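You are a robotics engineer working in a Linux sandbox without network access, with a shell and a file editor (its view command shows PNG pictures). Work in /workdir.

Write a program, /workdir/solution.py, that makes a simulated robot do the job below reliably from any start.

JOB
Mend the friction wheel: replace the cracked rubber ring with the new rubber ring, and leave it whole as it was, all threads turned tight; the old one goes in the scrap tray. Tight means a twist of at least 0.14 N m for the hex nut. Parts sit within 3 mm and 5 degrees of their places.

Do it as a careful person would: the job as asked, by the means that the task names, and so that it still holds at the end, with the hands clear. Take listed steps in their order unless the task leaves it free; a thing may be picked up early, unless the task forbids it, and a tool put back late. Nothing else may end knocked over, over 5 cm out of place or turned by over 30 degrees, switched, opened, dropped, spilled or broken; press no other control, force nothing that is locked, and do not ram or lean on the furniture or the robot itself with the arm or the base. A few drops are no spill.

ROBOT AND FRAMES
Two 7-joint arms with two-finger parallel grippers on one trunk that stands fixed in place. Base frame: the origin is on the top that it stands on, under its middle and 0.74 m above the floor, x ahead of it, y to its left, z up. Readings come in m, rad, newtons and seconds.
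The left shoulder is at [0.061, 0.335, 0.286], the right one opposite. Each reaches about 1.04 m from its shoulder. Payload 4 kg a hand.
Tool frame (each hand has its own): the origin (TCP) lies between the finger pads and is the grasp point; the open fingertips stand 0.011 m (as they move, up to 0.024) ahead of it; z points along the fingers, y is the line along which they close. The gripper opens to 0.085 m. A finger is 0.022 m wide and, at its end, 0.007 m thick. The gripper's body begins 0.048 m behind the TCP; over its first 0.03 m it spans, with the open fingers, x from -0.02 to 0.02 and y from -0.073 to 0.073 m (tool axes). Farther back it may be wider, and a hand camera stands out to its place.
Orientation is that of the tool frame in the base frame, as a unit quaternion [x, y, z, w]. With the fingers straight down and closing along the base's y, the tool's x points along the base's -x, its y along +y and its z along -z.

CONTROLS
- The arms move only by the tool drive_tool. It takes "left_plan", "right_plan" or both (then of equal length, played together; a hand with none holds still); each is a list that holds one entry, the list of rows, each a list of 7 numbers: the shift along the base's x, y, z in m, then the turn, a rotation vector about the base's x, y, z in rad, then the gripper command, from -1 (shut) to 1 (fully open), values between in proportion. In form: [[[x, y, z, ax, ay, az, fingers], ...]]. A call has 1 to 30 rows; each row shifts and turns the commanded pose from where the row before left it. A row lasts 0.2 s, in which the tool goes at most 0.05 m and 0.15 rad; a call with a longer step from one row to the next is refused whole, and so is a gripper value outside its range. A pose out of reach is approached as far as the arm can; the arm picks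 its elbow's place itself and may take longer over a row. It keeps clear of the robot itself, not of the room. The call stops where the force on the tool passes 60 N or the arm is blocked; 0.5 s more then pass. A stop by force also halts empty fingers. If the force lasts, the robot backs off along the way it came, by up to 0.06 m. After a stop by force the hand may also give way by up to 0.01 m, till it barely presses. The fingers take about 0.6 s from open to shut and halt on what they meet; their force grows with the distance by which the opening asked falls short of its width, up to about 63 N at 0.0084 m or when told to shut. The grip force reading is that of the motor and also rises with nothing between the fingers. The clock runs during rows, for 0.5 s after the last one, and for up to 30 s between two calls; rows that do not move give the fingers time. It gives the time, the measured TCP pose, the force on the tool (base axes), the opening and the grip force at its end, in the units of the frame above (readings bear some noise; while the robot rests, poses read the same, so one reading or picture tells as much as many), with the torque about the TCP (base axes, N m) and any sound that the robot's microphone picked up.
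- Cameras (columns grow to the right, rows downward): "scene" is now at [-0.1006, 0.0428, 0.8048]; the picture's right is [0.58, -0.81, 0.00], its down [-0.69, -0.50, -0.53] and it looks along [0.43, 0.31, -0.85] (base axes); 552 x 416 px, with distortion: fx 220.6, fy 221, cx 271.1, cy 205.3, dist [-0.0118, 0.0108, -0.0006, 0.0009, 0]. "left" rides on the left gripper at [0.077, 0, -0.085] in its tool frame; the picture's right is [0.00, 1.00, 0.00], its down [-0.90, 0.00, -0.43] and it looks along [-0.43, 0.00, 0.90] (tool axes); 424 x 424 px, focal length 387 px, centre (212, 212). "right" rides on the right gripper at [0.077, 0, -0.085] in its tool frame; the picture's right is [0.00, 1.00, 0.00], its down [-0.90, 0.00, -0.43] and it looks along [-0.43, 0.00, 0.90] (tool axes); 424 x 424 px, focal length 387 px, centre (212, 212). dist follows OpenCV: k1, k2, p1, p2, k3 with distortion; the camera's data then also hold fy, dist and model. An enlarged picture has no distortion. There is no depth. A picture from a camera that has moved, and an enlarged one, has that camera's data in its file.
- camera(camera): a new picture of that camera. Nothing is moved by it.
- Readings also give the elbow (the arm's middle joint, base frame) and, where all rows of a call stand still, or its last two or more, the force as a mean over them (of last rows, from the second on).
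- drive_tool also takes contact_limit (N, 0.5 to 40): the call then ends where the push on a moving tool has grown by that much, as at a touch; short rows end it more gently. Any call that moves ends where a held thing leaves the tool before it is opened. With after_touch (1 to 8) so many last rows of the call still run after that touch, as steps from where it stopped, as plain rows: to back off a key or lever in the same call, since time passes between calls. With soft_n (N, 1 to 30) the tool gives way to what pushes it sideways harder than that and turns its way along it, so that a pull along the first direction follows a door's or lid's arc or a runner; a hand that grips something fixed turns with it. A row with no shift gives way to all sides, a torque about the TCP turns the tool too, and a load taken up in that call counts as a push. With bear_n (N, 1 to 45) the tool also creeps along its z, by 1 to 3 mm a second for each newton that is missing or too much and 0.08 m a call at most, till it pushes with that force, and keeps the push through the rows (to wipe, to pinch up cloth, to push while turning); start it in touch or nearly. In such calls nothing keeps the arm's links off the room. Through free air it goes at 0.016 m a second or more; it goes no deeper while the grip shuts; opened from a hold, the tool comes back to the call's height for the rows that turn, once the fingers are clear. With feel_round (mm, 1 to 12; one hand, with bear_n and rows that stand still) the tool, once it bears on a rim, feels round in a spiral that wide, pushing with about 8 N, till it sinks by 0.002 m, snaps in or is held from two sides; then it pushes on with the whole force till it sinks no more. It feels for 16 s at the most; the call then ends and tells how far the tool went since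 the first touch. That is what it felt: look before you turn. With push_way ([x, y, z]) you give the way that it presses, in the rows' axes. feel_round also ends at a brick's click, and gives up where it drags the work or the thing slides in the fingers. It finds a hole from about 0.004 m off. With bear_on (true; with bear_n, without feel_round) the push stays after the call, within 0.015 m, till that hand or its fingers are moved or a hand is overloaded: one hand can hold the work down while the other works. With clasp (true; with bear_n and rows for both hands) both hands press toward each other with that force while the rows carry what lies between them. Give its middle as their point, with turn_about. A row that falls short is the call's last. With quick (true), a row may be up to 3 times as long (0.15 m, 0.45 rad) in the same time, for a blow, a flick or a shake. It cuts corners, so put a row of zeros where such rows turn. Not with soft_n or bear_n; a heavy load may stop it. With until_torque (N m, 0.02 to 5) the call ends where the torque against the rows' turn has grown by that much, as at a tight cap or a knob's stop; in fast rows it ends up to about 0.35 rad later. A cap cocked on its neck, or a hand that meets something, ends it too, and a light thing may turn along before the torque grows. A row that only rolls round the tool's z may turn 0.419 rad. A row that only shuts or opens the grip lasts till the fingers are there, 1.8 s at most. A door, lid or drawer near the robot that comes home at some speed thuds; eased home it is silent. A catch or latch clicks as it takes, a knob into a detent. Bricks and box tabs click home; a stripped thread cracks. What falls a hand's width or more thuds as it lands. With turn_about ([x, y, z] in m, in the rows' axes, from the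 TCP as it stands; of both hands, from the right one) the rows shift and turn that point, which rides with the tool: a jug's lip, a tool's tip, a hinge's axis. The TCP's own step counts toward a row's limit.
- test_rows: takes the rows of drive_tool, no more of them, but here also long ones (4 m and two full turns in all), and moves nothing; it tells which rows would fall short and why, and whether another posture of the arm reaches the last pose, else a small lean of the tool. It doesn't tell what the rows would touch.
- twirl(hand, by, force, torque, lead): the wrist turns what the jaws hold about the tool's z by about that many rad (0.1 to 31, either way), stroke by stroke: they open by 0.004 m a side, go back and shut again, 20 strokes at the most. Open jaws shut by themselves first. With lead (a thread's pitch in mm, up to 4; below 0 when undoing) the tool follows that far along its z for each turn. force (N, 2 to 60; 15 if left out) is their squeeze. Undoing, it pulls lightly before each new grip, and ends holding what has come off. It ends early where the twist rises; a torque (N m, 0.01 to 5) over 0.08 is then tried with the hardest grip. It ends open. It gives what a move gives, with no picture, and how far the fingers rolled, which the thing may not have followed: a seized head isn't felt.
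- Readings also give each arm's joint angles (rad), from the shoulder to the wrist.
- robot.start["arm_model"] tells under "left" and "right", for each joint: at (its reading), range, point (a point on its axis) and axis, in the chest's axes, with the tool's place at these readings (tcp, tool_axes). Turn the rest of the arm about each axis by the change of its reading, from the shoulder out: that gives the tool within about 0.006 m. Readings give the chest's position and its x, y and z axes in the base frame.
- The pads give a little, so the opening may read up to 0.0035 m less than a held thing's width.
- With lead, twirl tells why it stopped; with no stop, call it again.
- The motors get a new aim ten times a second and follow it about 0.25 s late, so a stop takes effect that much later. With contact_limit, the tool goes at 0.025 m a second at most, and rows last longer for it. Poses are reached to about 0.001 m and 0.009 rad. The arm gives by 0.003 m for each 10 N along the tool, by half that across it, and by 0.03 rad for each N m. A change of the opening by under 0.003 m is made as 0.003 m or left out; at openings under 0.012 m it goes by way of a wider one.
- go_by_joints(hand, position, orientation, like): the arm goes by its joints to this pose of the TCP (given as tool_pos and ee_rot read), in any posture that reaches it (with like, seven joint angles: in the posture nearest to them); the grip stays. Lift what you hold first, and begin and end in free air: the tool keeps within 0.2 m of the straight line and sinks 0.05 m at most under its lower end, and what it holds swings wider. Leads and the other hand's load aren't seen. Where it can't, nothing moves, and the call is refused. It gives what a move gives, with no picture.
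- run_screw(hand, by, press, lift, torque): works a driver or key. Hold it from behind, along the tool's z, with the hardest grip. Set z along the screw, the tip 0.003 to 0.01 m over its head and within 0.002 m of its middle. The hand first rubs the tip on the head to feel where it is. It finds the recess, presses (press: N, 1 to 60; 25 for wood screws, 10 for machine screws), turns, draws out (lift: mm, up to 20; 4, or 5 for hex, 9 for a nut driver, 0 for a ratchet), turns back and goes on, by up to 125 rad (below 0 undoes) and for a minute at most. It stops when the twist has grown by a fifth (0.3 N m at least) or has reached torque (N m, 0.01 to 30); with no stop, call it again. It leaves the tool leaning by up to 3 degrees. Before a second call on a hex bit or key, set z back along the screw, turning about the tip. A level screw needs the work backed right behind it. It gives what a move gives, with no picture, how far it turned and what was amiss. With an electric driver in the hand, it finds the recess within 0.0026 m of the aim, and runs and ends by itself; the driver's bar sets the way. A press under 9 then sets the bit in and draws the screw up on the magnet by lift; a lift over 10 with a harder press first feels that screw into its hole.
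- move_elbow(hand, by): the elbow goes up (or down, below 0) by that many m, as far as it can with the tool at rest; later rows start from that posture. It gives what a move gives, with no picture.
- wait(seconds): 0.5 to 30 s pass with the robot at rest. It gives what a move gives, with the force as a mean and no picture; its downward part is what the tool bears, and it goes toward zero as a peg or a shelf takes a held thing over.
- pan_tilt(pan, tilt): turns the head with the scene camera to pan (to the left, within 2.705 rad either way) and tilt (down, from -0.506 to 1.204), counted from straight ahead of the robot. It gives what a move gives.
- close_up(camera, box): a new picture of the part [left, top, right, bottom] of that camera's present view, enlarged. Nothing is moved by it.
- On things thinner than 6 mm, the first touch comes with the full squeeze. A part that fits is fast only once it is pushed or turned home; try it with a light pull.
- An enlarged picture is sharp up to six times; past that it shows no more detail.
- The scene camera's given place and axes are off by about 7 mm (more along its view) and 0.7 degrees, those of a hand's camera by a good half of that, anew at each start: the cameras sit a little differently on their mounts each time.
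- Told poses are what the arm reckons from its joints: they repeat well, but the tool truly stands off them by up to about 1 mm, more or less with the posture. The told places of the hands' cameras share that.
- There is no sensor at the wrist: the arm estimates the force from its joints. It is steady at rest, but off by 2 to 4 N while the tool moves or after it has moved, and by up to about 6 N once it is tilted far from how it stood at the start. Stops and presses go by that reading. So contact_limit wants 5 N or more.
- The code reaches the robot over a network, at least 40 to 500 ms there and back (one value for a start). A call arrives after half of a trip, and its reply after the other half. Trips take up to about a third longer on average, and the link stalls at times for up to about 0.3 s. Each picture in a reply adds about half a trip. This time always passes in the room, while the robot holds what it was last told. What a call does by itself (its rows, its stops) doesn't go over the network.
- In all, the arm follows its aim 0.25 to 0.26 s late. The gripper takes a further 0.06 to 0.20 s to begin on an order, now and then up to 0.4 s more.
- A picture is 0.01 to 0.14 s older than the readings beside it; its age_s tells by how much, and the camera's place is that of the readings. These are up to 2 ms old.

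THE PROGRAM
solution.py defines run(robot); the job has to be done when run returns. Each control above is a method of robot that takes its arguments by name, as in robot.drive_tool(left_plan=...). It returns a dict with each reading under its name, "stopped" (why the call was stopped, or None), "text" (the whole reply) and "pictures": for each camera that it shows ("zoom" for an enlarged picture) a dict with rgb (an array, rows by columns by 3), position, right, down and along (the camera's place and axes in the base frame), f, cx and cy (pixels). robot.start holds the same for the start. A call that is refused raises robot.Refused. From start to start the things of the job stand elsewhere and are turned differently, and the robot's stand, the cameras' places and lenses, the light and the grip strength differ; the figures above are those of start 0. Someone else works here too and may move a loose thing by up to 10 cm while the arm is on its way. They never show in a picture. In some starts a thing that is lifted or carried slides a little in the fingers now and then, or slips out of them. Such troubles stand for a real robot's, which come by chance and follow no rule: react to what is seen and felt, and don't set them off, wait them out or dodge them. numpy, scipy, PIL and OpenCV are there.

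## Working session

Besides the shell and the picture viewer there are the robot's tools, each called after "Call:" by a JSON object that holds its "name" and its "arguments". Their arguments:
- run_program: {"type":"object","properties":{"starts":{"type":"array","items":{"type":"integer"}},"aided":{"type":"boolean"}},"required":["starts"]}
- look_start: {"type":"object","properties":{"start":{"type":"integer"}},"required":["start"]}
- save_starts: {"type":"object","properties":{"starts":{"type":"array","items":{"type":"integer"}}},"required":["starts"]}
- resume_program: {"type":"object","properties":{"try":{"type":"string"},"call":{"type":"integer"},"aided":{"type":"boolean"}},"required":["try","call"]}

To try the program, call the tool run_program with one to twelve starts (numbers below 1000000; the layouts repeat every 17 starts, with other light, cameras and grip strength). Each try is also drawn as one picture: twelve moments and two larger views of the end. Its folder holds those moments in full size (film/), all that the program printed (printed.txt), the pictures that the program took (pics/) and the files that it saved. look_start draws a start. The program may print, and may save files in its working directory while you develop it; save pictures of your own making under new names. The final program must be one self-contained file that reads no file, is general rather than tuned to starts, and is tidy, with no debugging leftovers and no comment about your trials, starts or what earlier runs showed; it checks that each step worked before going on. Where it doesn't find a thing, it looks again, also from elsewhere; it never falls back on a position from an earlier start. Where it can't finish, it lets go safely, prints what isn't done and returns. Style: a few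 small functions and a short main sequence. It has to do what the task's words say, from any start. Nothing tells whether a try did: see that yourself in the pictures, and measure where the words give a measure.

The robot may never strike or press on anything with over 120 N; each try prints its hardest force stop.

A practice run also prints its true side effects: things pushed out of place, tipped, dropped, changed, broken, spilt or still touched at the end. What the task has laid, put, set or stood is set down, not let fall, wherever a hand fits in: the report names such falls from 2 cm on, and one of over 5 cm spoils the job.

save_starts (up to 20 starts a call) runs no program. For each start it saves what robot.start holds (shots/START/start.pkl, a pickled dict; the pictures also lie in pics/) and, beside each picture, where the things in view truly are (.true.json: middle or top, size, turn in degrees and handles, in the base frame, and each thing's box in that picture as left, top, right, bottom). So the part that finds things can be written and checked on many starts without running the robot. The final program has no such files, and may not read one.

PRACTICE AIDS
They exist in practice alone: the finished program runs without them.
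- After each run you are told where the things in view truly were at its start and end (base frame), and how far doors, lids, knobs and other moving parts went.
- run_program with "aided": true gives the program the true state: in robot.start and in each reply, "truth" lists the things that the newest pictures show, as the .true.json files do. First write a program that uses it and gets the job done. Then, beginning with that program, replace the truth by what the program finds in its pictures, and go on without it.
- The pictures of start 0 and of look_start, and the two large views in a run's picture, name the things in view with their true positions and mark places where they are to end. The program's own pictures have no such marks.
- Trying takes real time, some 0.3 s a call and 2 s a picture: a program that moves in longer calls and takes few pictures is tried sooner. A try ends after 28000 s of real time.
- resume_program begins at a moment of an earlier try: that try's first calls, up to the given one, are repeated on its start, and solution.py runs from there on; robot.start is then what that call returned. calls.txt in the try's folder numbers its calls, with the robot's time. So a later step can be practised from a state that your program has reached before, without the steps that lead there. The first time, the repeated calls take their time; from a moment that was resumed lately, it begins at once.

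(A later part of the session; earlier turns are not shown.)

```bash
cd /workdir && cat main.py
```

```text
"""Replace the cracked rubber ring of the friction wheel with the new one.

The arm beside the wheel breaks the nuts loose with the wrench. The other arm, which has
room to stand upright, takes the wheel apart, changes the ring and puts it together again.
"""
import math
from collections import namedtuple

import cv2
import numpy as np
from scipy.optimize import least_squares
from scipy.spatial.transform import Rotation as Rot

D = math.radians
UP = np.array([0.0, 0.0, 1.0])
TRIES = 10

# The robot: tool-frame points, the hand as balls (x, y, z, radius), and the room to leave round its posts.
OPEN = 0.085
FINGERTIPS, WRIST = np.array([0, 0, 0.0245]), np.array([0, 0, -0.31])
BALLS = np.array([(x, side * y, z, r) for x, y, z, r in (
    (0, 0.018, 0.012, 0.012), (0, 0.04, -0.025, 0.02), (0, 0.05, -0.07, 0.025), (0, 0.01, -0.15, 0.035),
    (0, 0.01, -0.24, 0.04), (0.075, 0.025, -0.095, 0.025)) for side in (-1, 1)])
POSTS = (((0.0, 0.0), 0.16), ((0.06, 0.33), 0.14), ((0.06, -0.33), 0.14))
HOLD, PRESS = {}, dict(bear_n=8, push_way=[0, 0, -1])

# The wheel: heights of the seats, and the thread.
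RING_SEAT, PLATE_SEAT, NUT_SEAT, THREAD_START, NUT_TOP = 0.033, 0.047, 0.05, 0.0575, 0.06
STUD_CIRCLE, STROKE_RISE = 0.035, 0.00125 / 6


class Trouble(Exception):
    """A step did not work."""


def wrap(angle, period=2 * math.pi):
    return (angle + period / 2) % period - period / 2


def at(xy, z):
    return np.array([xy[0], xy[1], z], float)


def ray(angle):
    return np.stack([np.cos(angle), np.sin(angle)], -1)


def bearing(v):
    return math.atan2(v[1], v[0])


def gap(a, b):
    return math.hypot(a[0] - b[0], a[1] - b[1])


def spokes(count, first=0.0):
    return first + np.arange(count) * 2 * math.pi / count


def attitude(yaw, lean):
    """Fingers down, the camera's side facing `yaw`, the hand leaning that way by `lean`."""
    return Rot.from_euler('ZYX', [yaw, lean, math.pi])


# ---------------------------------------------------------------- what the things look like

# A material: weights on log(red, green, blue) that make it stand out by about 1, and its hue (red/green, green/blue).
BRASS, STEEL, RED, BLACK = np.array([(0, 2, -2, 0.15, 0.9), (3, 0, -3, 0, 0), (2, -2, 0, 0.9, 0), (-0.6, -0.6, -0.6, 0, 0)])
ORANGES = np.array([(2, -2, 0, 0.65, 0.75), (0, 2, -2, 0.65, 0.75)])
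# Weights that turn a step in those logs into steps in brightness and in hue.
CHANGE = np.array([(0.4, 4, 0), (0.4, -4, 3), (0.4, 0, -3)])

# An outline. grain: the step of a search; period: the turn after which it looks the same, 0 if round;
# anywhere: it is to be told from any background, not only from the usual one.
Shape = namedtuple('Shape', 'grain period radius height edges anywhere', defaults=[False])
# How a thing is taken: `wall` from its axis and `rise` over its foot, by the tool's point `pad`.
# The hand then pitches by `pitch` to stand it up.
Grasp = namedtuple('Grasp', 'turns leans wall rise pad opening squeeze width pitch', defaults=[0])
# A way in which a fallen thing may lie. whole: its outline tells enough to take it straight to its place.
Lie = namedtuple('Lie', 'shape grasp pitches whole')


def rim(tint, radius, foot, top, count, centre=(0, 0)):
    """Edge points (x, y, normal, foot, top, tint) of a round wall; a negative radius is a hole."""
    return [[*(centre + radius * n), *n, foot, top, *tint] for n in ray(spokes(count))]


def flats(tint, sides, foot, top, centre=(0, 0)):
    """Edge points of a prism; a side is its distance from the axis, its width and its number of points."""
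    return [[*(centre + depth * n + width * s * np.array([-n[1], n[0]])), *n, foot, top, *tint]
            for n, (depth, width, count) in zip(ray(spokes(len(sides))), sides) for s in np.linspace(-0.35, 0.35, count)]


def holes(radius, foot, top):
    return [e for centre in STUD_CIRCLE * ray(spokes(3)) for e in rim(BRASS, -radius, foot, top, 10, centre)]


def ring_shape(tint):
    return Shape(0.006, 0, 0.063, 0.014, np.array(rim(tint, 0.063, 0.002, 0.012, 24) + rim(tint, -0.046, 0.002, 0.012, 24)))


DISC = Shape(0.008, 0, 0.07, 0.066, np.array(rim(BRASS, 0.056, 0.048, 0.05, 24)))
WHEEL = Shape(0.004, D(120), 0.07, 0.066, np.array(
    rim(BRASS, 0.056, 0.048, 0.05, 36) + rim(BRASS, -0.0115, 0.062, 0.062, 12) + holes(0.0073, NUT_TOP, NUT_TOP)))
PLATE = Shape(0.003, D(120), 0.056, 0.017, np.array(rim(BRASS, 0.056, 0.001, 0.003, 36) + holes(0.0048, 0, 0.003)))
NUT = Shape(0.0015, D(60), 0.008, 0.01, np.array(
    flats(STEEL, [(0.0065, 0.0075, 3)] * 6, 0.01, 0.01) + rim(BLACK, 0.004, 0.01, 0.01, 6)))
NEW_RING, OLD_RING, SCRAP_RING = ring_shape(BLACK), ring_shape(STEEL), ring_shape(-RED)
TRAY = Shape(0.012, D(90), 0.115, 0.03, np.array(flats(RED, [(0.085, 0.17, 5)] * 4, 0.004, 0.03)))
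STAND = Shape(0.005, D(90), 0.05, 0.038, np.array(flats(BLACK, [(0.035, 0.07, 5)] * 4, 0, 0.038)))
WRENCH = Shape(0.006, D(180), 0.047, 0.102, np.array(
    [e for tint in ORANGES for e in flats(tint, [(0.045, 0.01, 2), (0.008, 0.1, 5)] * 2, 0.087, 0.101)]))
WRENCH_REST = 0.006

NUT_GRASP = Grasp([D(30)], [0, D(12), D(20)], 0, 0.002, FINGERTIPS, 0.024, 0.009, 0.013)
PLATE_GRASP = Grasp(spokes(6), [0, D(12)], 0, 0.005, FINGERTIPS, 0.045, 0.02, 0.0327)
RING_GRASP = Grasp([D(90), D(-90)], [0, D(10), D(20)], 0.0545, 0.005, FINGERTIPS, 0.033, 0.008, 0.0182)
WRENCH_GRASP = Grasp(spokes(2), [D(25)], 0, 0.091, np.zeros(3), 0.04, 0, 0.0156)

TILTED_RING = Shape(0.006, 0, 0.063, 0.014, np.array(
    rim(STEEL, 0.063, 0.002, 0.012, 32) + rim(STEEL, -0.046, 0.002, 0.012, 12)), True)
TILTED_PLATE = Shape(0.005, 0, 0.056, 0.017, np.array(
    rim(BRASS, 0.056, 0.001, 0.003, 32) + rim(BRASS, -0.0115, 0.017, 0.017, 4)), True)
LYING_NUT = Shape(0.0015, D(180), 0.008, 0.007, np.array(
    flats(STEEL, [(0.005, 0.009, 4), (0, 0, 0)] * 2, -0.0065, 0.0065)
    + flats(STEEL, [(0, 0, 0), (0.0075, 0.011, 5)] * 2, 0, 0)), True)
LYING_WRENCH = Shape(0.004, D(360), 0.05, 0.01, np.array(
    flats(ORANGES[0], [(0.008, 0.1, 6), (0.045, 0.01, 2)] * 2, -0.005, 0.005, (0.094, 0))
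    + flats(STEEL, [(0, 0, 0), (0.004, 0.06, 4)] * 2, 0, 0, (0.055, 0))
    + flats(STEEL, [(0, 0, 0), (0.01, 0.02, 2), (0.012, 0.014, 2), (0.01, 0.02, 2)], 0, 0, (0.012, 0))), True)
RING_LIES = [Lie(TILTED_RING, RING_GRASP, np.arange(0.05, 0.9, 0.15), True)]
PLATE_LIES = [Lie(TILTED_PLATE, PLATE_GRASP, np.arange(0.05, 0.9, 0.15), False)]
NUT_LIES = [Lie(NUT._replace(anywhere=True), NUT_GRASP, [0], True),
            Lie(LYING_NUT, Grasp(spokes(2), [0], 0, -0.005, FINGERTIPS, 0.027, 0.01, 0.0145, D(55)), [0], False)]
WRENCH_LIES = [Lie(WRENCH._replace(anywhere=True), WRENCH_GRASP, [0], True),
               Lie(LYING_WRENCH, Grasp([0], [D(20), D(35)], 0.048, -0.0075, FINGERTIPS, 0.035, 0, 0.008, D(90)),
                   np.arange(-0.8, 0.5, 0.2), False)]


# ---------------------------------------------------------------- seeing

class View:
    """A picture with its camera. A hand's camera is corrected by its mount, and its fingers are blanked out."""

    def __init__(self, picture, hand=None):
        self.picture, self.hand = picture, hand
        self.image = cv2.GaussianBlur(np.log(picture['rgb'].astype(np.float32) + 12), (0, 0), 0.8)
        self.aim(hand.mount if hand else np.zeros(6))
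        for side in (-1, 1) if hand else ():
            inner = hand.read('gripper_width') / 2 - 0.002
            finger = [(x, side * y, z) for x in (-0.015, 0.015)
                      for y, z in ((inner, 0.026), (inner + 0.014, 0.026), (inner, -0.035), (0.075, -0.035))]
            pixels = self.project(hand.read('tool_pos') + Rot.from_quat(hand.read('ee_rot')).apply(finger))
            cv2.fillConvexPoly(self.image, cv2.convexHull(pixels.astype(np.int32)), (math.nan,) * 3)

    def aim(self, mount):
        told = np.array([self.picture[k] for k in ('right', 'down', 'along')])
        self.mount = mount
        self.position = self.picture['position'] + mount[:3] @ told
        self.axes = Rot.from_rotvec(mount[3:]).as_matrix() @ told

    def project(self, points):
        p, (right, down, along) = self.picture, np.tensordot(self.axes, points - self.position, (1, -1))
        along = np.maximum(along, 1e-3)
        return np.stack([p['f'] * right / along + (p['cx'] - 0.5), p.get('fy', p['f']) * down / along + (p['cy'] - 0.5)], -1)

    def colours(self, points):
        """Log colours at a table of points; NaN where they are out of sight."""
        return cv2.remap(self.image, self.project(points).astype(np.float32), None, cv2.INTER_LINEAR,
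                         borderValue=(math.nan,) * 3)


def outline(view, shape, pose):
    """The shape's silhouette at pose (x, y, z, angle, pitch): points and their normals."""
    edges, turn = shape.edges, Rot.from_euler('ZY', pose[3:])
    normals = turn.apply(np.c_[edges[:, 2:4], np.zeros(len(edges))])
    foot, top = (pose[:3] + turn.apply(edges[:, [0, 1, k]]) for k in (4, 5))
    facing = np.sum(normals * (view.position - top), axis=1, keepdims=True) > 0
    return np.where(facing, foot, top), normals


def standout(shape, inside, outside):
    """How much the colours inside the shape's edges stand out from those outside."""
    if shape.anywhere:
        return np.linalg.norm((inside - outside) @ CHANGE, axis=-1)
    return np.sum((inside - outside) * shape.edges[:, 6:9], axis=-1)


def contrast(view, shape, pose, shifts):
    """How well the outline shows, from 0 to 1, at each shift from the pose."""
    points, normals = outline(view, shape, pose)
    inside, outside = (view.colours(points + side * shape.grain * normals + shifts[:, None]) for side in (-1, 1))
    steps = np.tanh(standout(shape, inside, outside))
    if shape.anywhere:
        hues = shape.edges[:, 9:]
        steps /= 1 + (np.linalg.norm(np.diff(inside) + hues, axis=-1) / (0.2 + 0.4 * np.linalg.norm(hues, axis=1))) ** 4
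    return np.nansum(steps, axis=1) / np.maximum(np.isfinite(steps).sum(axis=1), 0.6 * len(normals))


def trace(view, shape, pose, span):
    """Where the picture's edges lie within `span` of the outline: pixels, and normals weighted by contrast."""
    points, normals = outline(view, shape, pose)
    offsets = np.linspace(-span, span, 25)
    colours = view.colours(points + offsets[:, None, None] * normals)
    profiles = standout(shape, colours[0], colours).T
    profiles[np.isnan(profiles).any(axis=1)] = 0
    rises = np.maximum(np.gradient(profiles, axis=1), 0)
    peaks = np.maximum(rises - 0.5 * rises.max(axis=1, keepdims=True), 0) + 1e-9
    found = points + normals * (peaks @ offsets / peaks.sum(axis=1))[:, None]
    along = view.project(found + 0.001 * np.cross(normals, UP)) - view.project(found)
    weights = np.tanh(rises.sum(axis=1)) / (np.linalg.norm(along, axis=1) + 1e-9)
    return view.project(found), along[:, ::-1] * (1, -1) * weights[:, None]


def fit(views, shape, pose, play=(0.02, 0.02, 0, 1, 0), mount_play=(0,) * 6):
    """The pose, and within `mount_play` the camera's mount, that lay the outline best on the edges."""
    start, scale = np.r_[pose, views[0].mount], np.r_[play, mount_play]
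    free, best = scale > 0, start.copy()

    def misses(change):
        best[free] = start[free] + change * scale[free]
        found = [change]
        for view, (pixels, normals) in zip(views, traces):
            view.aim(best[5:].copy())
            found.append(np.sum((view.project(outline(view, shape, best[:5])[0]) - pixels) * normals, axis=1))
        return np.concatenate(found)

    change, pixel = np.zeros(free.sum()), np.linalg.norm(views[0].position - pose[:3]) / views[0].picture['f']
    for span in (1.5, 0.9, 0.5):
        traces = [trace(view, shape, best[:5], max(span * shape.grain, 3 * pixel)) for view in views]
        change = least_squares(misses, change, loss='soft_l1', f_scale=0.7).x
        misses(change)
    return best[:5]


def scan(views, shape, pose, reach, taken=(), heights=(0,), pitches=(0,)):
    """(contrast, pose) of the best match within `reach` of a pose and off the `taken` circles (x, y, radius)."""
    steps = np.arange(-reach, reach + 1e-6, shape.grain)
    shifts = np.stack(np.meshgrid(steps, steps, heights), -1).reshape(-1, 3)
    centres = pose[:3] + shifts
    pixels = views[0].project(centres + UP * shape.height) / views[0].image.shape[1::-1]
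    wanted = (np.abs(pixels - 0.5) < 0.7).all(axis=1) & (np.abs(centres[:, 0] - 0.18) < 0.24)
    for *spot, radius in taken:
        wanted &= np.linalg.norm(centres[:, :2] - spot, axis=1) > radius
    shifts, best = shifts[wanted], (0, pose)
    for pitch in pitches:
        count = max(1, round(shape.period / D(10) if shape.period else 25 * abs(pitch)))
        for turn in wrap(np.arange(count) / count, 1) * (shape.period or D(360)):
            for some in np.array_split(shifts, len(shifts) // 20000 + 1) if len(shifts) else ():
                turned = pose + (0, 0, 0, turn, pitch)
                scores = contrast(views[0], shape, turned, some)
                likely = np.argsort(-scores)[:1 + len(some) // 20]
                scores = np.mean([scores[likely], *(contrast(view, shape, turned, some[likely]) for view in views[1:])], axis=0)
                if scores.max() > best[0]:
                    best = scores.max(), turned + (*some[likely[scores.argmax()]], 0, 0)
    return best


def locate(view, shape, pose, reach, taken=()):
    """The pose of a shape that lies level within `reach` of the given pose; None if it does not show."""
    score, pose = scan([view], shape, pose, reach, taken)
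    return fit([view], shape, pose) if score > 0.55 else None


def locate_fallen(views, lie, point, reach, taken):
    """(contrast, pose, lie) of a thing that may lie at any height and slope within `reach` of a point."""
    heights = np.arange(0, 0.075, min(4 * lie.shape.grain, 0.012))
    pose = scan(views, lie.shape, np.r_[point[:2], 0, 0, 0], reach, taken, heights, lie.pitches)[1]
    pose = fit(views, lie.shape, pose, (0.02, 0.02, 0.02, 1, 0.3 * (len(lie.pitches) > 1)))
    return (pose[2] > -0.008) * np.mean([contrast(view, lie.shape, pose, np.zeros((1, 3))) for view in views]), pose, lie


def bare_table(views):
    """Points of the blue top, each with its distance from anything else."""
    cells = np.stack(np.meshgrid(np.arange(0, 0.48, 0.01), np.arange(-0.8, 0.8, 0.01), [0.0]), -1)[:, :, 0]
    warmths = [view.colours(cells) @ (1, 0, -1) for view in views]
    blue = np.any([warmth < np.nanpercentile(warmth, 20) + 0.2 for warmth in warmths], axis=0).astype(np.uint8)
    room = 0.01 * cv2.distanceTransform(np.pad(blue, 1), cv2.DIST_L2, 5)[1:-1, 1:-1]
    return cells[::2, ::2].reshape(-1, 3), room[::2, ::2].ravel()


# ---------------------------------------------------------------- moving

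class Stance(namedtuple('Stance', 'point yaw lean tip', defaults=[FINGERTIPS])):
    """A pose of a hand: its tool-frame point `tip` lies at `point`."""

    def of(self, local):
        return self.point + attitude(self.yaw, self.lean).apply(local - self.tip)

    def by(self, tip):
< truncated lines 292-758 >
        scenes = [View(self.robot.start['pictures']['scene'])]
        side = self.wheel.pose[1] if self.sight(self.wheel, scenes[0]) else 0.0
        self.near, self.far = self.hands if side > 0 else self.hands[::-1]
        for hand, azimuth, reach in ((self.near, D(30) + 2.4 * abs(side), 0.36), (self.far, 0, 0.29)):
            hand.home = Stance(at(hand.shoulder[:2] + reach * ray(hand.sign * azimuth), 0.17), 0, 0)
            hand.go(dict(point=np.minimum(hand.point, (0.34, 1, 1))), dict(point=at(hand.home.point, hand.point[2]), yaw=0))
            self.park(hand)
        scenes.append(self.scene())
        if not self.sight(self.wheel, scenes[1], 0.6):
            self.find(self.wheel)
        seen = self.wheel.pose
        for hand in self.far, self.near:
            self.calibrate(hand)
        for scene in scenes:
            scene.position = scene.position + at(self.wheel.pose - seen, 0)
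        hidden = [p for p in (self.tray, self.new_ring, self.wrench) if not any(self.sight(p, scene) for scene in scenes)]
        if hidden:
            self.find(*hidden)
        cells, room = bare_table(scenes)
        self.table = cells, np.maximum(room, 0.1 - np.linalg.norm(cells - self.new_ring.pose[:3], axis=1))

    def find_seats(self):
        """Set out the wheel's seats as the arm that works on them sees them."""
        centre, angle = self.far.wheel[:2], self.far.wheel[3]
        self.plate.seat = Place(at(centre, PLATE_SEAT), [angle])
        between_studs = [a + d for a in spokes(3, angle + D(60)) for d in (0, D(-15), D(15))]
        self.old_ring.seat = self.new_ring.seat = Place(at(centre, RING_SEAT), between_studs)
        for nut, azimuth in zip(self.nuts, spokes(3, angle)):
            nut.seat = Place(at(centre + STUD_CIRCLE * ray(azimuth), THREAD_START), spokes(2, azimuth), D(-60))
        for part in (self.plate, self.old_ring, *self.nuts):
            part.sit()
        self.pins = [(*centre, 0.011, 0.066), *((*nut.seat.point[:2], 0.005, NUT_TOP) for nut in self.nuts)]

    def centre_seats(self):
        """The studs, found by touch, give the wheel's middle better than the camera does."""
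        for part in (self.plate, self.old_ring):
            part.seat.point[:2] = np.mean([nut.seat.point[:2] for nut in self.nuts], axis=0)

    def spots(self, part, hands):
        """Free places on the table that the given hands reach, the nearest to the wheel first."""
        cells, room = self.table
        things = self.obstacles(part)
        aside = np.linalg.norm(cells[:, None, :2] - things[:, :2], axis=2) - things[:, 2] - np.where(things[:, 3] > 0.07, 0.08, 0)
        free = (np.minimum(room - 0.02, aside.min(axis=1) - 0.025) > part.shape.radius) & (room > 0.045) & (cells[:, 0] > 0.14)
        cost = np.linalg.norm(cells - self.wheel.pose[:3], axis=1)
        for hand in self.hands:
            reach = np.linalg.norm(cells[:, :2] - hand.shoulder[:2], axis=1)
            free &= (0.18 < reach) & (reach < (0.67 if hand in hands else 2))
            cost += 3 * np.maximum(0.3 - reach, 0) * (hand in hands)
        return [Place(cell, spokes(12)) for cell in cells[free][np.argsort(cost[free])[:12:2]]]

    # ------------------------------------------------------------ handling things

    def choose_grip(self, hand, part, places, origin=None):
        """(turn, lean, stance) of the easiest grip with which the hand can also set the part on one of the places."""
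        grasp, options = part.grasp, []
        for lean in grasp.leans:
            for turn in grasp.turns:
                rise = grasp.rise + (0.011 * math.sin(lean) if grasp.pad[2] else 0)
                tip = grasp.pad - attitude(0, lean).inv().apply(at(grasp.wall * ray(-turn), rise))
                picks = self.stances(hand, [origin or part.place()], turn, lean, tip)
                puts = self.stances(hand, places, turn, lean - grasp.pitch, tip)
                options += [(a[0] + b[0], turn, a, b) for a in picks[:4] for b in puts[:4]]
        reachable = {}
        for _, turn, pick, put in sorted(options, key=lambda o: o[0])[:60]:
            self.use(hand).sync()
            above = pick[1].by(FINGERTIPS)
            legs = [*self.way(hand, hand.stance.by(FINGERTIPS), above), above._asdict(), dict(yaw=above.yaw + pick[2].swing)]
            if id(pick) not in reachable:
                reachable[id(pick)] = hand.can(*legs)
            onward = [*self.way(hand, pick[1], put[1])[::2], put[1].raised(0.05)._asdict(), put[1]._asdict()]
            if reachable[id(pick)] and hand.can(*legs[::2], above._asdict(), *onward, dict(yaw=put[1].yaw + put[2].swing)):
                return turn, put[1].lean, pick[1]
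        return None

    def hover(self, hand, stance, width):
        hand.sync()
        hand.go(*self.way(hand, hand.stance.by(FINGERTIPS), stance.by(FINGERTIPS).raised(0.04)), dict(width=width), HOLD)

    def stand_at(self, hand, part, place, width):
        """Hover over a part that is to be worked on where it is; the grip for that."""
        grip = self.choose_grip(hand, part, [place], place)
        if not grip:
            raise Trouble(f'the {part.name} is out of reach')
        self.hover(hand, grip[2], width)
        return grip

    def pinch(self, hand, part, stance):
        """Come down round the part and close on it."""
        if hand.lower(stance) < 0.003:
            hand.go(dict(width=part.grasp.squeeze), HOLD, HOLD)
        if not hand.grips(part.grasp):
            self.snags.append(stance)
            raise Trouble(f'the grip on the {part.name} failed')
        hand.sync()

    def take(self, hand, part, turn, lean, stance):
        """Look at the part from above, grip it and lift it; False if it turns out to lie elsewhere."""
        before = part.pose
        self.hover(hand, stance, part.grasp.opening)
        if part.seated:
            stance = part.loosen(hand, stance)
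        elif not part.lie:
            part.lost = not self.sight(part, hand.look())
            change = (part.pose - before)[:4] * (1, 1, 1, bool(part.shape.period))
            if part.lost or np.linalg.norm(change[:3]) > 0.012 or abs(change[3]) > D(15):
                return False
            stance = stance._replace(point=part.pose[:3], yaw=stance.yaw + change[3])
        self.pinch(hand, part, stance)
        tip = hand.rot.inv().apply(stance.point - hand.pos)
        tip[1] = stance.tip[1]
        if part.seated:
            part.detach(hand, stance)
        if part is self.wrench and self.stand.pose is None:
            self.stand.pose = part.pose * (1, 1, 0, 1, 0)
        hand.held, hand.grip, part.seated = part, (turn, lean, tip), False
        if not hand.lift(0.03):
            raise Trouble(f'the {part.name} is stuck')
        return True

    def put(self, hand, places):
        """Carry the held part to one of the places and lower it until it touches; how high over the place it stays."""
        part = hand.held
        spread = 0.25 if part.grasp.pitch else max(0.06, part.grasp.wall + 0.045, part.shape.radius + 0.01)
        hand.aimed = self.visit(hand, self.stances(hand, places, *hand.grip), spread)
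        if hand.aimed is None:
            raise Trouble(f'the {hand.side} arm reaches no place for the {part.name}')
        left = hand.lower(hand.aimed, slack=0.004)
        if not hand.holds():
            raise Trouble(f'the {part.name} has left the hand')
        return left

    def release(self, hand):
        part = hand.held
        hand.let_go(part.grasp.opening)
        part.settle(np.r_[hand.aimed.point, hand.aimed.yaw - hand.grip[0], 0])

    def set_aside(self, hand, hands):
        """Set the held part on the table, where the given hands reach it, and see how it lies."""
        part, spots = hand.held, self.spots(hand.held, hands)
        for _ in range(3):
            if -0.003 < self.put(hand, spots) < 0.02:
                fell = part.lie
                self.release(hand)
                part.lost = bool(fell and fell.grasp.pitch) or not self.sight(part, hand.look())
                return
            hand.lift(0.03)
            spots = [s for s in self.spots(part, hands) if gap(s.point, hand.aimed.point) > 0.03]
        raise Trouble(f'there is no room for the {part.name}')

    def recover(self, part):
        """After a mishap with a part: set it down if the hand still holds it, else let go and give it up as lost."""
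        hand = self.busy
        hand.sync()
        if hand.held and hand.holds() and hand.lift(0.02):
            return self.set_aside(hand, [hand])
        if hand.held:
            part.pose = np.r_[hand.stance.of(hand.grip[2])[:2], 0, 0, 0]
        part.lost = True
        hand.let_go(hand.read('gripper_width') + 0.008)

    def persist(self, part, attempt):
        """Repeat an attempt with a part until it returns True, recovering from mishaps in between."""
        mishap = False
        for _ in range(TRIES):
            try:
                if mishap:
                    self.recover(part)
                mishap = False
                for lost in [p for p in self.parts if p.lost]:
                    self.search(lost)
                if attempt():
                    return
            except Trouble as trouble:
                print('Trying again:', trouble)
                mishap = True
        raise Trouble(f'the work on the {part.name} keeps going wrong')

    def bring(self, part, hands, places, arrive):
        """Have one of the hands take a part to one of its places, by way of the table where need be."""
        def attempt():
            plans = [(h, True) for h in hands if not part.lie or part.lie.whole] + [(self.far, False), (self.near, False)]
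            for hand, direct in plans:
                grip = self.choose_grip(hand, part, places() if direct else self.spots(part, [hand, *hands]))
                if grip:
                    break
            else:
                raise Trouble(f'no arm can move the {part.name}')
            if self.take(hand, part, *grip) and direct and arrive(hand):
                return True
            if hand.held:
                hand.lift(0.02)
                self.set_aside(hand, [hand] if direct else [hand, *hands])
        self.persist(part, attempt)

    def withdraw(self):
        """Set down whatever is still held, right where it is, and draw the arm back."""
        hand = self.busy
        if hand and hand.held:
            hand.sync()
            hand.lower(hand.stance._replace(point=at(hand.point, 0)))
            hand.let_go(hand.read('gripper_width') + 0.008)
        if hand:
            self.park(hand)


# ---------------------------------------------------------------- the steps

def nut_place(hand, k):
    stud = hand.wheel[:2] + STUD_CIRCLE * ray(hand.wheel[3] + k * D(120))
    return Place(at(stud, NUT_TOP), spokes(18), D(100))


def break_loose(bench, hand, k):
    """Turn the socket on a nut until it drops over it, and on from there; False if it does not drop."""
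    if bench.put(hand, [nut_place(hand, k)]) > 0.0035:
        return False
    start = hand.aimed
    for feel in (False, True):
        if feel:
            hand.lift(0.014)
            hand.lower(start, slack=0.004)
            hand.feel_round(start, 3)
        hand.go(dict(yaw=start.yaw + D(65)), HOLD, turn=0.07, **PRESS)
        hand.sync()
        if hand.point[2] < NUT_TOP - 0.004:
            hand.go(dict(yaw=start.yaw + D(100)), HOLD, turn=0.07, **PRESS)
            return hand.lift(0.02)
    return False


def loosen_nuts(bench):
    """Break the nuts loose with the wrench, and stand it in its stand again, turned as it was."""
    stand, tight = bench.stand, [0, 1, 2]

    def stand_place():
        return Place(at(stand.pose, WRENCH_REST), [stand.pose[3]])

    def arrive(hand):
        while tight and break_loose(bench, hand, tight[0]):
            tight.pop(0)
        left = bench.put(hand, [stand_place()])
        if 0.022 < left < 0.06:
            left = hand.feel_round(hand.aimed, 10)
        stand.lost = not -0.003 < left <= 0.022
        if not stand.lost:
            bench.release(hand)
        return not (tight or stand.lost)
    bench.bring(bench.wrench, [bench.near], lambda: [nut_place(bench.near, tight[0]) if tight else stand_place()], arrive)


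def lay_aside(bench, part):
    def arrive(hand):
        bench.set_aside(hand, [hand])
        return True
    bench.bring(part, [bench.far], lambda: bench.spots(part, [bench.far]), arrive)


def scrap(bench, ring):
    tray = bench.tray

    def places():
        return [Place(at(tray.pose, 0.004), spokes(4, tray.pose[3] + D(a))) for a in (45, 25, 65)]

    def arrive(hand):
        tray.lost = not -0.003 < bench.put(hand, places()) < 0.018
        if not tray.lost:
            bench.release(hand)
            tray.lost = ring.lost = locate(hand.look(), SCRAP_RING, ring.pose, 0.03) is None
        return not tray.lost
    tray.lost = True
    bench.bring(ring, [bench.far, bench.near], places, arrive)


def fit_ring(bench, ring):
    """Lay the ring on the wheel and centre it: each pinch of its wall draws it into place along one line."""
    def arrive(hand):
        if bench.put(hand, [ring.seat]) > 0.02:
            return False
        bench.release(hand)
        ring.sit()
        angles = ring.seat.angles
        for _ in range(3):
            turn, _, stance = bench.stand_at(bench.far, ring, ring.seat._replace(angles=angles), 0.04)
            bench.pinch(bench.far, ring, stance)
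            bench.far.let_go(0.04)
            angles = [a for a in ring.seat.angles if abs(math.cos(a + turn - stance.yaw)) < 0.3]
        return True
    bench.bring(ring, [bench.far, bench.near], lambda: [ring.seat], arrive)


def install(bench, part):
    def arrive(hand):
        if not part.attach(hand, bench.put(hand, [part.seat])):
            return False
        bench.release(hand)
        part.sit()
        return True
    bench.bring(part, [bench.far], lambda: [part.seat], arrive)


def tighten(bench, nut):
    def attempt():
        if not nut.seated:
            install(bench, nut)
        nut.tighten(bench.far, bench.stand_at(bench.far, nut, nut.seat, NUT_GRASP.opening)[2])
        bench.far.let_go(NUT_GRASP.opening)
        return True
    bench.persist(nut, attempt)


def run(robot):
    bench = Bench(robot)
    try:
        bench.survey()
        bench.find_seats()
        loosen_nuts(bench)
        for nut in bench.nuts:
            lay_aside(bench, nut)
        bench.centre_seats()
        lay_aside(bench, bench.plate)
        scrap(bench, bench.old_ring)
        fit_ring(bench, bench.new_ring)
        for part in (bench.plate, *bench.nuts):
            install(bench, part)
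        for nut in bench.nuts:
            tighten(bench, nut)
        print('The wheel is mended.')
    except Trouble as trouble:
        print('The wheel is not mended:', trouble)
    try:
        bench.withdraw()
    except Trouble as trouble:
        print('The arm is not drawn back:', trouble)
```

```bash
cd /workdir && cat mk.sh debug.py slip.py; ls; ls runs | tail -20
```

```text
#!/bin/bash
# practice build: main.py + optional patch files + logging
cat main.py "$@" debug.py > solution.py && python3 -m py_compile solution.py; wc -l main.py


# ======== practice logging (not part of the final program)
import builtins as _b, traceback as _tb, time as _time, pickle as _pk
np.set_printoptions(precision=4, suppress=True, linewidth=220)
_log = open('log.txt', 'w')
def log(*a): _b.print(*a, file=_log, flush=True)
def print(*a):
    log('PRINT', *a); _b.print(*[str(x)[:160] for x in a])
_T = {}; _views = []; _clock = [0]
class _Spy:
    def __init__(s, robot): s._r = robot; s.start = robot.start; s.Refused = robot.Refused; s.n = 0; s.tests = 0
    def __getattr__(s, name):
        def call(**k):
            try: r = _maybe_slip(s, name, k) or getattr(s._r, name)(**k)
            except s.Refused as e:
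                log('   REFUSED', name, str(e)[:200]); raise
            s.n += 1
            if name == 'test_rows':
                s.tests += 1
                if 'fall short' in r['text']: log('   test:', r['text'][r['text'].find('fall short'):][:130])
            elif name == 'camera':
                log(f'   #{s.n} camera', k['camera'], *[(t['name'][:7], t.get('centre'), t['yaw'], t.get('tilt')) for t in r.get('truth', []) if t['name'] not in ('scrap', 'leaflet') and _T.get((t['name'], str(t.get('centre')))) != (t['yaw'], t.get('tilt'))])
                for t in r.get('truth', []): _seen.append(t)
                for t in r.get('truth', []): _T[t['name'], str(t.get('centre'))] = (t['yaw'], t.get('tilt'))
            else:
                side = k.get('hand') or ('left' if 'left_plan' in k else 'right'); H = _H[side]; _clock[0] = r['clock']
                R = Rot.from_quat(r[side + '_ee_rot']); y, l, _ = R.as_euler('ZYX', degrees=True)
                opts = ' '.join(f'{a}={b}' for a, b in k.items() if a in ('contact_limit', 'bear_n', 'feel_round', 'quick'))
                snd = [x for x in r['text'].split('\n') if 'sound' in x.lower() or 'heard' in x.lower()]
                log(f"   #{s.n} {name[:5]} {side[0]} t={r['clock']:.0f} tip", np.array(r[side + '_tool_pos']) + R.apply(H.tip), f"y{y:.0f} l{l:.0f} w{r[side + '_gripper_width']:.4f} g{r[side + '_grasp_force']:.0f} F",
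                    np.round(r[side + '_force']).astype(int), 'q', np.round(r[side + '_joint angles'], 1)[[0, 1, 2, 6]], opts, (r['stopped'] or '')[:70], *snd)
            return r
        return call
_H = {}
def _short(x):
    if isinstance(x, Part): return x.name
    if isinstance(x, Hand): return x.side
    if isinstance(x, Stance): return f'{x.point} y{math.degrees(x.yaw):.0f} l{math.degrees(x.lean):.0f}'
    if isinstance(x, tuple): return '(' + ' '.join(_short(y) for y in x) + ')'
    if isinstance(x, float): return f'{x:.4f}'
    if isinstance(x, (bool, int, np.bool_, np.ndarray, type(None))): return str(x)
    return ''
def _wrap(owner, name, enter=False):
    f = getattr(owner, name) if owner else globals()[name]
    def g(*a, **k):
        if enter: log(f'>> {name}', *[_short(x) for x in a], f't={_clock[0]:.0f}')
        r = f(*a, **k)
        extra = [a[1].pose] if name == 'sight' and r else [a[1].wheel, a[1].mount * 1000] if name == 'calibrate' else []
        log(f'<< {name}', *[_short(x) for x in a], '->', _short(r), *extra)
        return r
    setattr(owner, name, g) if owner else globals().__setitem__(name, g)
for _n in ('sight', 'calibrate', 'choose_grip', 'put', 'release'): _wrap(Bench, _n)
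for _n in ('find', 'take', 'set_aside', 'search', 'bring', 'park', 'recover'): _wrap(Bench, _n, True)
for _n in ('detach', 'attach', 'spin'): _wrap(Nut, _n, True)
_wrap(Nut, 'feel_top'); _wrap(Part, 'attach', True)
_fa = Nut.feel_axis
def _fa2(s, hand, stance):
    b = s.seat.point.copy(); _fa(s, hand, stance); log('<< feel_axis', b, '->', s.seat.point)
Nut.feel_axis = _fa2
_tg = Nut.tighten
def _tg2(s, hand, stance):
    _tg(s, hand, stance)
Nut.tighten = _tg2
_wrap(None, 'break_loose', True)
_hi = Hand.__init__
def _hinit(s, robot, side): _H[side] = s; _hi(s, robot, side)
Hand.__init__ = _hinit
_run = run
def run(robot):
    spy = _Spy(robot)
    try: _run(spy)
    except Exception as e:
        log(_tb.format_exc()); _b.print('CRASH', repr(e)[:200])
    log('END t=%.0f calls %d tests %d' % (_clock[0], spy.n, spy.tests))
_wrap(Nut, 'tighten', True)
_sp = Bench.spots
def _sp2(s, part, hands):
    r = _sp(s, part, hands); log('<< spots', part.name, [h.side for h in hands], len(r), r[0].point if r else ''); return r
Bench.spots = _sp2
_bt = bare_table
def bare_table(views):
    cells, room = _bt(views); _pk.dump((cells, room), open('table.pkl', 'wb')); return cells, room

_seen = []; _slip = {}; _rng = np.random.default_rng()
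SLIP = globals().get('SLIP', {})
_tk = Bench.take
def _tk2(s, hand, part, *a):
    key = part.name.split()[-1]
    _slip.clear()
    if _rng.random() < SLIP.get(key, 0) and _count.get(part.name, 0) < SLIP.get('most', 2):
        _slip.update(hand=hand, rows=int(_rng.integers(4, 26)), part=part)
    return _tk(s, hand, part, *a)
_count = {}
Bench.take = _tk2
def _maybe_slip(s, name, k):
    if name != 'drive_tool' or not _slip or _slip['hand'].held is None: return None
    key = _slip['hand'].side + '_plan'
    if key not in k or 'bear_n' in k or k.get('contact_limit') == 7:
        if k.get('contact_limit') == 7: _slip.clear()
        return None
    rows = k[key][0]; n = _slip['rows']
    if len(rows) <= n + 1:
        _slip['rows'] = max(0, n - len(rows)); return None
    g = rows[0][6]; w = float(_slip['hand'].read('gripper_width')) + 0.012
    n = min(n, 24)
    new = rows[:n] + [r[:6] + [2 * w / OPEN - 1] for r in rows[n:n + 2]] + [[0] * 6 + [2 * w / OPEN - 1]] * 2 + [[0] * 6 + [g]] * 2
    r = s._r.drive_tool(**{key: [new]})
    r['stopped'] = 'INJECTED: the held thing left the tool'
    _count[_slip['part'].name] = _count.get(_slip['part'].name, 0) + 1; _slip.clear()
    return r
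_lf = locate_fallen; _nf = [0]
def locate_fallen(views, lie, point, reach, taken):
    t0 = _time.process_time(); r = _lf(views, lie, point, reach, taken); _nf[0] += 1
    part = _cur[0]; word = {'cracked': 'cracked', 'new': 'new'}.get(part.name.split()[0], part.name.split()[-1])
    truth = [t for t in _seen[-24:] if word in t['name'] and 'centre' in t and 'stand' not in t['name']]
    truth = list({str(t['centre']): t for t in truth}.values())
    k = [i for i, l in enumerate(part.lies) if l is lie][0]
    log(f'FALLEN {_nf[0]} {part.name} lie{k} {"far" if reach > 0.1 else "close"} {r[0]:.2f}', r[1][:3], np.round(np.degrees(r[1][3:])), f'{_time.process_time() - t0:.0f}s', [(t['centre'], t['yaw'], t['tilt']) for t in sorted(truth, key=lambda t: gap(t['centre'], r[1]))[:1]])
    if k == 0: _pk.dump(dict(name=part.name, point=point, reach=reach, taken=taken, truth=truth, views=[(v.picture, v.mount, np.isnan(v.image[..., 0])) for v in views]), open(f'fallen_{_nf[0]}.pkl', 'wb'))
    return r
_cur = [None]; _se = Bench.search
def _se2(s, part):
    _cur[0] = part; return _se(s, part)
Bench.search = _se2

SLIP = dict(wrench=0.3, nut=0.3, plate=0.5, ring=0.5, most=2)
__pycache__
core.py
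debug.py
dev.py
dmont.py
exp.py
fast.py
fr.py
ft.py
fv.py
gfit.py
last.sh
lib.py
main.py
main_v1.py
main_v2.py
mk.sh
mont.py
motion.py
names.py
ortho.py
pics
runs
shots
slip.py
solution.py
start0
vision.py
vtest.py
vtest2.py
vtest3.py
vtest4.py
027_start37
027_start40
027_start44
027_start46
027_start47
028_start36
029_start36
030_start36
031_start17
031_start18
031_start21
031_start22
031_start24
031_start25
031_start26
031_start27
031_start28
031_start31
031_start32
031_start33
```

```bash
cd /workdir && sed -n 285,530p main.py
```

```text
    """A pose of a hand: its tool-frame point `tip` lies at `point`."""

    def of(self, local):
        return self.point + attitude(self.yaw, self.lean).apply(local - self.tip)

    def by(self, tip):
        return self._replace(point=self.of(tip), tip=tip)

    def raised(self, height):
        return self._replace(point=self.point + UP * height)


def route(a, b, shoulder):
    """Waypoints from a to b, bent round the trunk and the arms' bases, and widely round the arm's own shoulder."""
    points = np.linspace(a[:2], b[:2], 2 + int(gap(a, b) / 0.08))
    for post, widest in (*POSTS, (shoulder, 0.27)):
        for p in points[1:-1]:
            room = min(widest, *(gap(end, post) + 0.4 * gap(end, p) for end in (a, b)))
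            if gap(p, post) < room:
                p[0] = post[0] + math.sqrt(room ** 2 - (p[1] - post[1]) ** 2)
    return points


class Hand:
    """An arm. A leg of its moves is a dict with any of a Stance's fields and the fingers' width."""

    def __init__(self, robot, side):
        self.robot, self.side, self.state = robot, side, robot.start
        self.sign = 1 if side == 'left' else -1
        self.shoulder = np.array([0.061, 0.335 * self.sign, 0.286])
        self.tip, self.width, self.mount = FINGERTIPS, OPEN, np.zeros(6)
        self.wheel = self.home = self.held = self.grip = self.aimed = None
        self.yaw = self.ahead(self.read('tool_pos')) - self.sign * self.read('joint angles')[6]
        self.sync()

    def read(self, name):
        return np.array(self.state[f'{self.side}_{name}'])

    def ahead(self, point):
        return bearing(point - self.shoulder)

    def sync(self):
        """Plan on from the measured pose."""
        self.pos, self.rot = self.read('tool_pos'), Rot.from_quat(self.read('ee_rot'))
        yaw, self.lean, _ = self.rot.as_euler('ZYX')
        self.yaw += wrap(yaw - self.yaw)

    @property
    def point(self):
        return self.pos + self.rot.apply(self.tip)

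    @property
    def stance(self):
        return Stance(self.point, self.yaw, self.lean, self.tip)

    def look(self):
        return View(self.robot.camera(camera=self.side)['pictures'][self.side], self)

    def rows(self, legs, step, turn):
        pos, rot, yaw, lean, width, tip, rows = self.pos, self.rot, self.yaw, self.lean, self.width, self.tip, []
        for leg in legs:
            tip, width = leg.get('tip', tip), leg.get('width', width)
            now = np.array([*(pos + rot.apply(tip)), yaw, lean])
            yaw, lean = leg.get('yaw', yaw), leg.get('lean', lean)
            goal = np.array([*leg.get('point', now[:3]), yaw, lean])
            sweep = math.hypot(*(goal - now)[3:])
            way = np.linalg.norm((goal - now)[:3]) + sweep * np.linalg.norm(tip)
            for q in np.linspace(now, goal, 1 + max(1, math.ceil(max(sweep / turn, way / step))))[1:]:
                r = attitude(*q[3:])
                p = q[:3] - r.apply(tip)
                rows.append([*(p - pos).tolist(), *(r * rot.inv()).as_rotvec().tolist(), min(2 * width / OPEN - 1, 1)])
                pos, rot = p, r
        return rows, (pos, rot, yaw, lean, width, tip)

    def can(self, *legs):
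        try:
            reply = self.robot.test_rows(**{self.side + '_plan': [self.rows(legs, 0.6, 1.3)[0]]})
        except self.robot.Refused:
            return False
        return 'fall short' not in reply['text']

    def go(self, *legs, step=0.035, turn=0.13, **options):
        """Drive the legs; True if a touch ended them."""
        rows, goal = self.rows(legs, step, turn)
        for i in range(0, len(rows), 30):
            try:
                self.state = self.robot.drive_tool(**{self.side + '_plan': [rows[i:i + 30]]}, **options)
            except self.robot.Refused as refusal:
                raise Trouble(f'the {self.side} arm refused: {refusal}')
            stopped = self.state['stopped'] or ('out of reach' in self.state['text'] and 'out of reach')
            if stopped:
                break
        self.pos, self.rot, self.yaw, self.lean, self.width, self.tip = goal
        if stopped:
            self.sync()
            if 'as much as was asked' not in self.state['text'] and 'feel_round' not in options:
                raise Trouble(f'the {self.side} arm stopped: {stopped}')
        return bool(stopped)

    def lower(self, stance, slack=0.0):
        """Come straight down to a stance, or `slack` past it, until something is touched; the height left."""
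        self.tip = stance.tip
        for _ in range(2):
            self.sync()
            above = stance.raised(self.point[2] - stance.point[2])
            touched = self.go(above._asdict(), HOLD, stance.raised(-slack)._asdict(), HOLD, step=0.005, contact_limit=7)
            self.sync()
            left = self.point[2] - stance.point[2]
            if not touched or left < 0.002:
                break
            self.go(dict(point=self.point + UP * 0.003))
        return left

    def feel_round(self, stance, radius):
        """Bear down and search round for a way in; the height left to the stance."""
        self.go(HOLD, HOLD, feel_round=radius, **PRESS)
        self.sync()
        return self.point[2] - stance.point[2]

    def lift(self, height, limit=20):
        """Rise gently; True if nothing held the hand back."""
        self.sync()
        start = self.point
        self.go(dict(point=start + UP * height), HOLD, step=min(height / 3, 0.005), contact_limit=limit)
        self.sync()
        return self.point[2] - start[2] > 0.7 * height

    def comes_free(self):
        """Pull lightly at what the fingers hold, and go back if it stays."""
        self.sync()
        stance = self.stance
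        free = self.lift(0.006, limit=7)
        if not free:
            self.go(stance._asdict())
        return free

    def let_go(self, width):
        """Open and draw back: upward, or along the fingers if they lie low."""
        self.sync()
        self.held, self.tip = None, FINGERTIPS
        back = UP if self.lean > D(-40) else -self.rot.apply(UP)
        self.go(dict(width=width), HOLD, HOLD, dict(point=self.point + 0.05 * back), HOLD, step=0.015)

    def holds(self):
        """Something keeps the fingers from closing as far as they were told to."""
        return self.read('gripper_width') > self.width + 0.002

    def grips(self, grasp):
        return self.holds() and abs(self.read('gripper_width') - grasp.width) < 0.004

    def straighten(self):
        """Bring the elbow back over the line from shoulder to hand."""
        ahead = self.ahead(self.pos)
        like = [-self.sign * ahead, 0.4, 0, 1.6, 0, 1.2, -self.sign * (self.yaw - ahead)]
        if np.abs(self.read('joint angles') - like)[[0, 2]].max() > 0.7:
            try:
                self.state = self.robot.go_by_joints(hand=self.side, position=self.pos.tolist(),
                                                     orientation=self.rot.as_quat().tolist(), like=like)
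            except self.robot.Refused as refusal:
                print('The elbow stays where it is:', refusal)
            self.sync()


# ---------------------------------------------------------------- the things

# Where a thing can lie, the angles it may have there, how far the hand has to turn there, and how it slopes.
Place = namedtuple('Place', 'point angles swing slope', defaults=[0, (0, 0)])


class Part:
    """A thing with its last known pose and, if it belongs in the wheel, its seat.

    It is `lost` when that pose is in doubt, and has a `lie` when it has been found after that.
    """

    def __init__(self, name, shape, lies=(), rest=0.0):
        self.name, self.shape, self.lies, self.rest = name, shape, lies, rest
        self.pose = self.seat = self.lie = None
        self.seated = self.lost = False

    @property
    def grasp(self):
        return (self.lie or self.lies[0]).grasp

    def settle(self, pose, lie=None):
        self.pose, self.lie, self.seated, self.lost = pose, lie, False, False
        if lie and self.seat and (gap(pose, self.seat.point) < 0.002 + 0.1 * self.shape.radius
                                  and pose[2] < self.seat.point[2] + 0.006):
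            self.sit()

    def sit(self):
        self.pose, self.lie, self.seated = np.r_[self.seat.point, self.seat.angles[0], 0], None, True

    def place(self):
        if self.seated:
            return self.seat
        count = {0: 12, D(60): 6}.get((self.lie or self).shape.period, 1)
        return Place(self.pose[:3], spokes(count, self.pose[3]), 0, self.pose[4] * ray(self.pose[3]))

    def loosen(self, hand, stance):
        """Get the seated part ready to be taken; the stance to take it from."""
        return stance

    def detach(self, hand, stance):
        """Free the gripped part from its seat."""

    def attach(self, hand, left):
        """Bring the held part home, from `left` over its seat; False if it does not go on."""
        return left < 0.002 or left < 0.02 and hand.feel_round(hand.aimed, 4) < 0.002


class Nut(Part):
    """Turned by the fingertips, a sixth of a turn at a stroke, so that they stay clear of the hub.

    Its seat is the start of the thread; `lowest` is what the fingers feel of its top when it is run down.
    """

    lowest = None

    def strokes(self, hand, stance, way, count=1, squeeze=NUT_GRASP.squeeze, sweep=D(60)):
        """Let go, turn back, grip and turn on, `count` times; way is 1 to undo and -1 to do up."""
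        start = stance._replace(yaw=stance.yaw - D(30) * (1 + way))
        stroke = [dict(width=NUT_GRASP.opening), start._asdict(), HOLD, dict(width=squeeze),
                  dict(point=start.point + UP * way * STROKE_RISE, yaw=start.yaw + way * sweep), HOLD]
        for done in range(0, count, 3):
            hand.go(stroke[0])
            hand.sync()
            hand.go(*(stroke * min(3, count - done))[1:], turn=0.36, quick=True)
            if hand.read('gripper_width') < NUT_GRASP.width - 0.002:
                raise Trouble(f'the {self.name} is not between the fingers')

    def feel_top(self, hand, stance):
        """Touch the top with shut fingers, and end with them open round the nut."""
        hand.go(dict(width=NUT_GRASP.opening), stance.raised(0.024)._asdict(), dict(width=0), HOLD)
        top = hand.lower(stance)
        hand.go(stance.raised(0.024)._asdict(), dict(width=NUT_GRASP.opening), HOLD)
        if hand.lower(stance) > 0.003:
            raise Trouble(f'the fingers do not get round the {self.name}')
        return top

    def feel_axis(self, hand, stance):
        """Each grip draws the hand onto the stud's axis along the line of closing; two of them fix it."""
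        lines = ray(stance.yaw + np.array([D(90), D(30)]))
        levels = []
        for line in lines:
            hand.go(dict(yaw=hand.yaw + wrap(bearing(line) - D(90) - hand.yaw)), HOLD, dict(width=NUT_GRASP.squeeze), HOLD)
```

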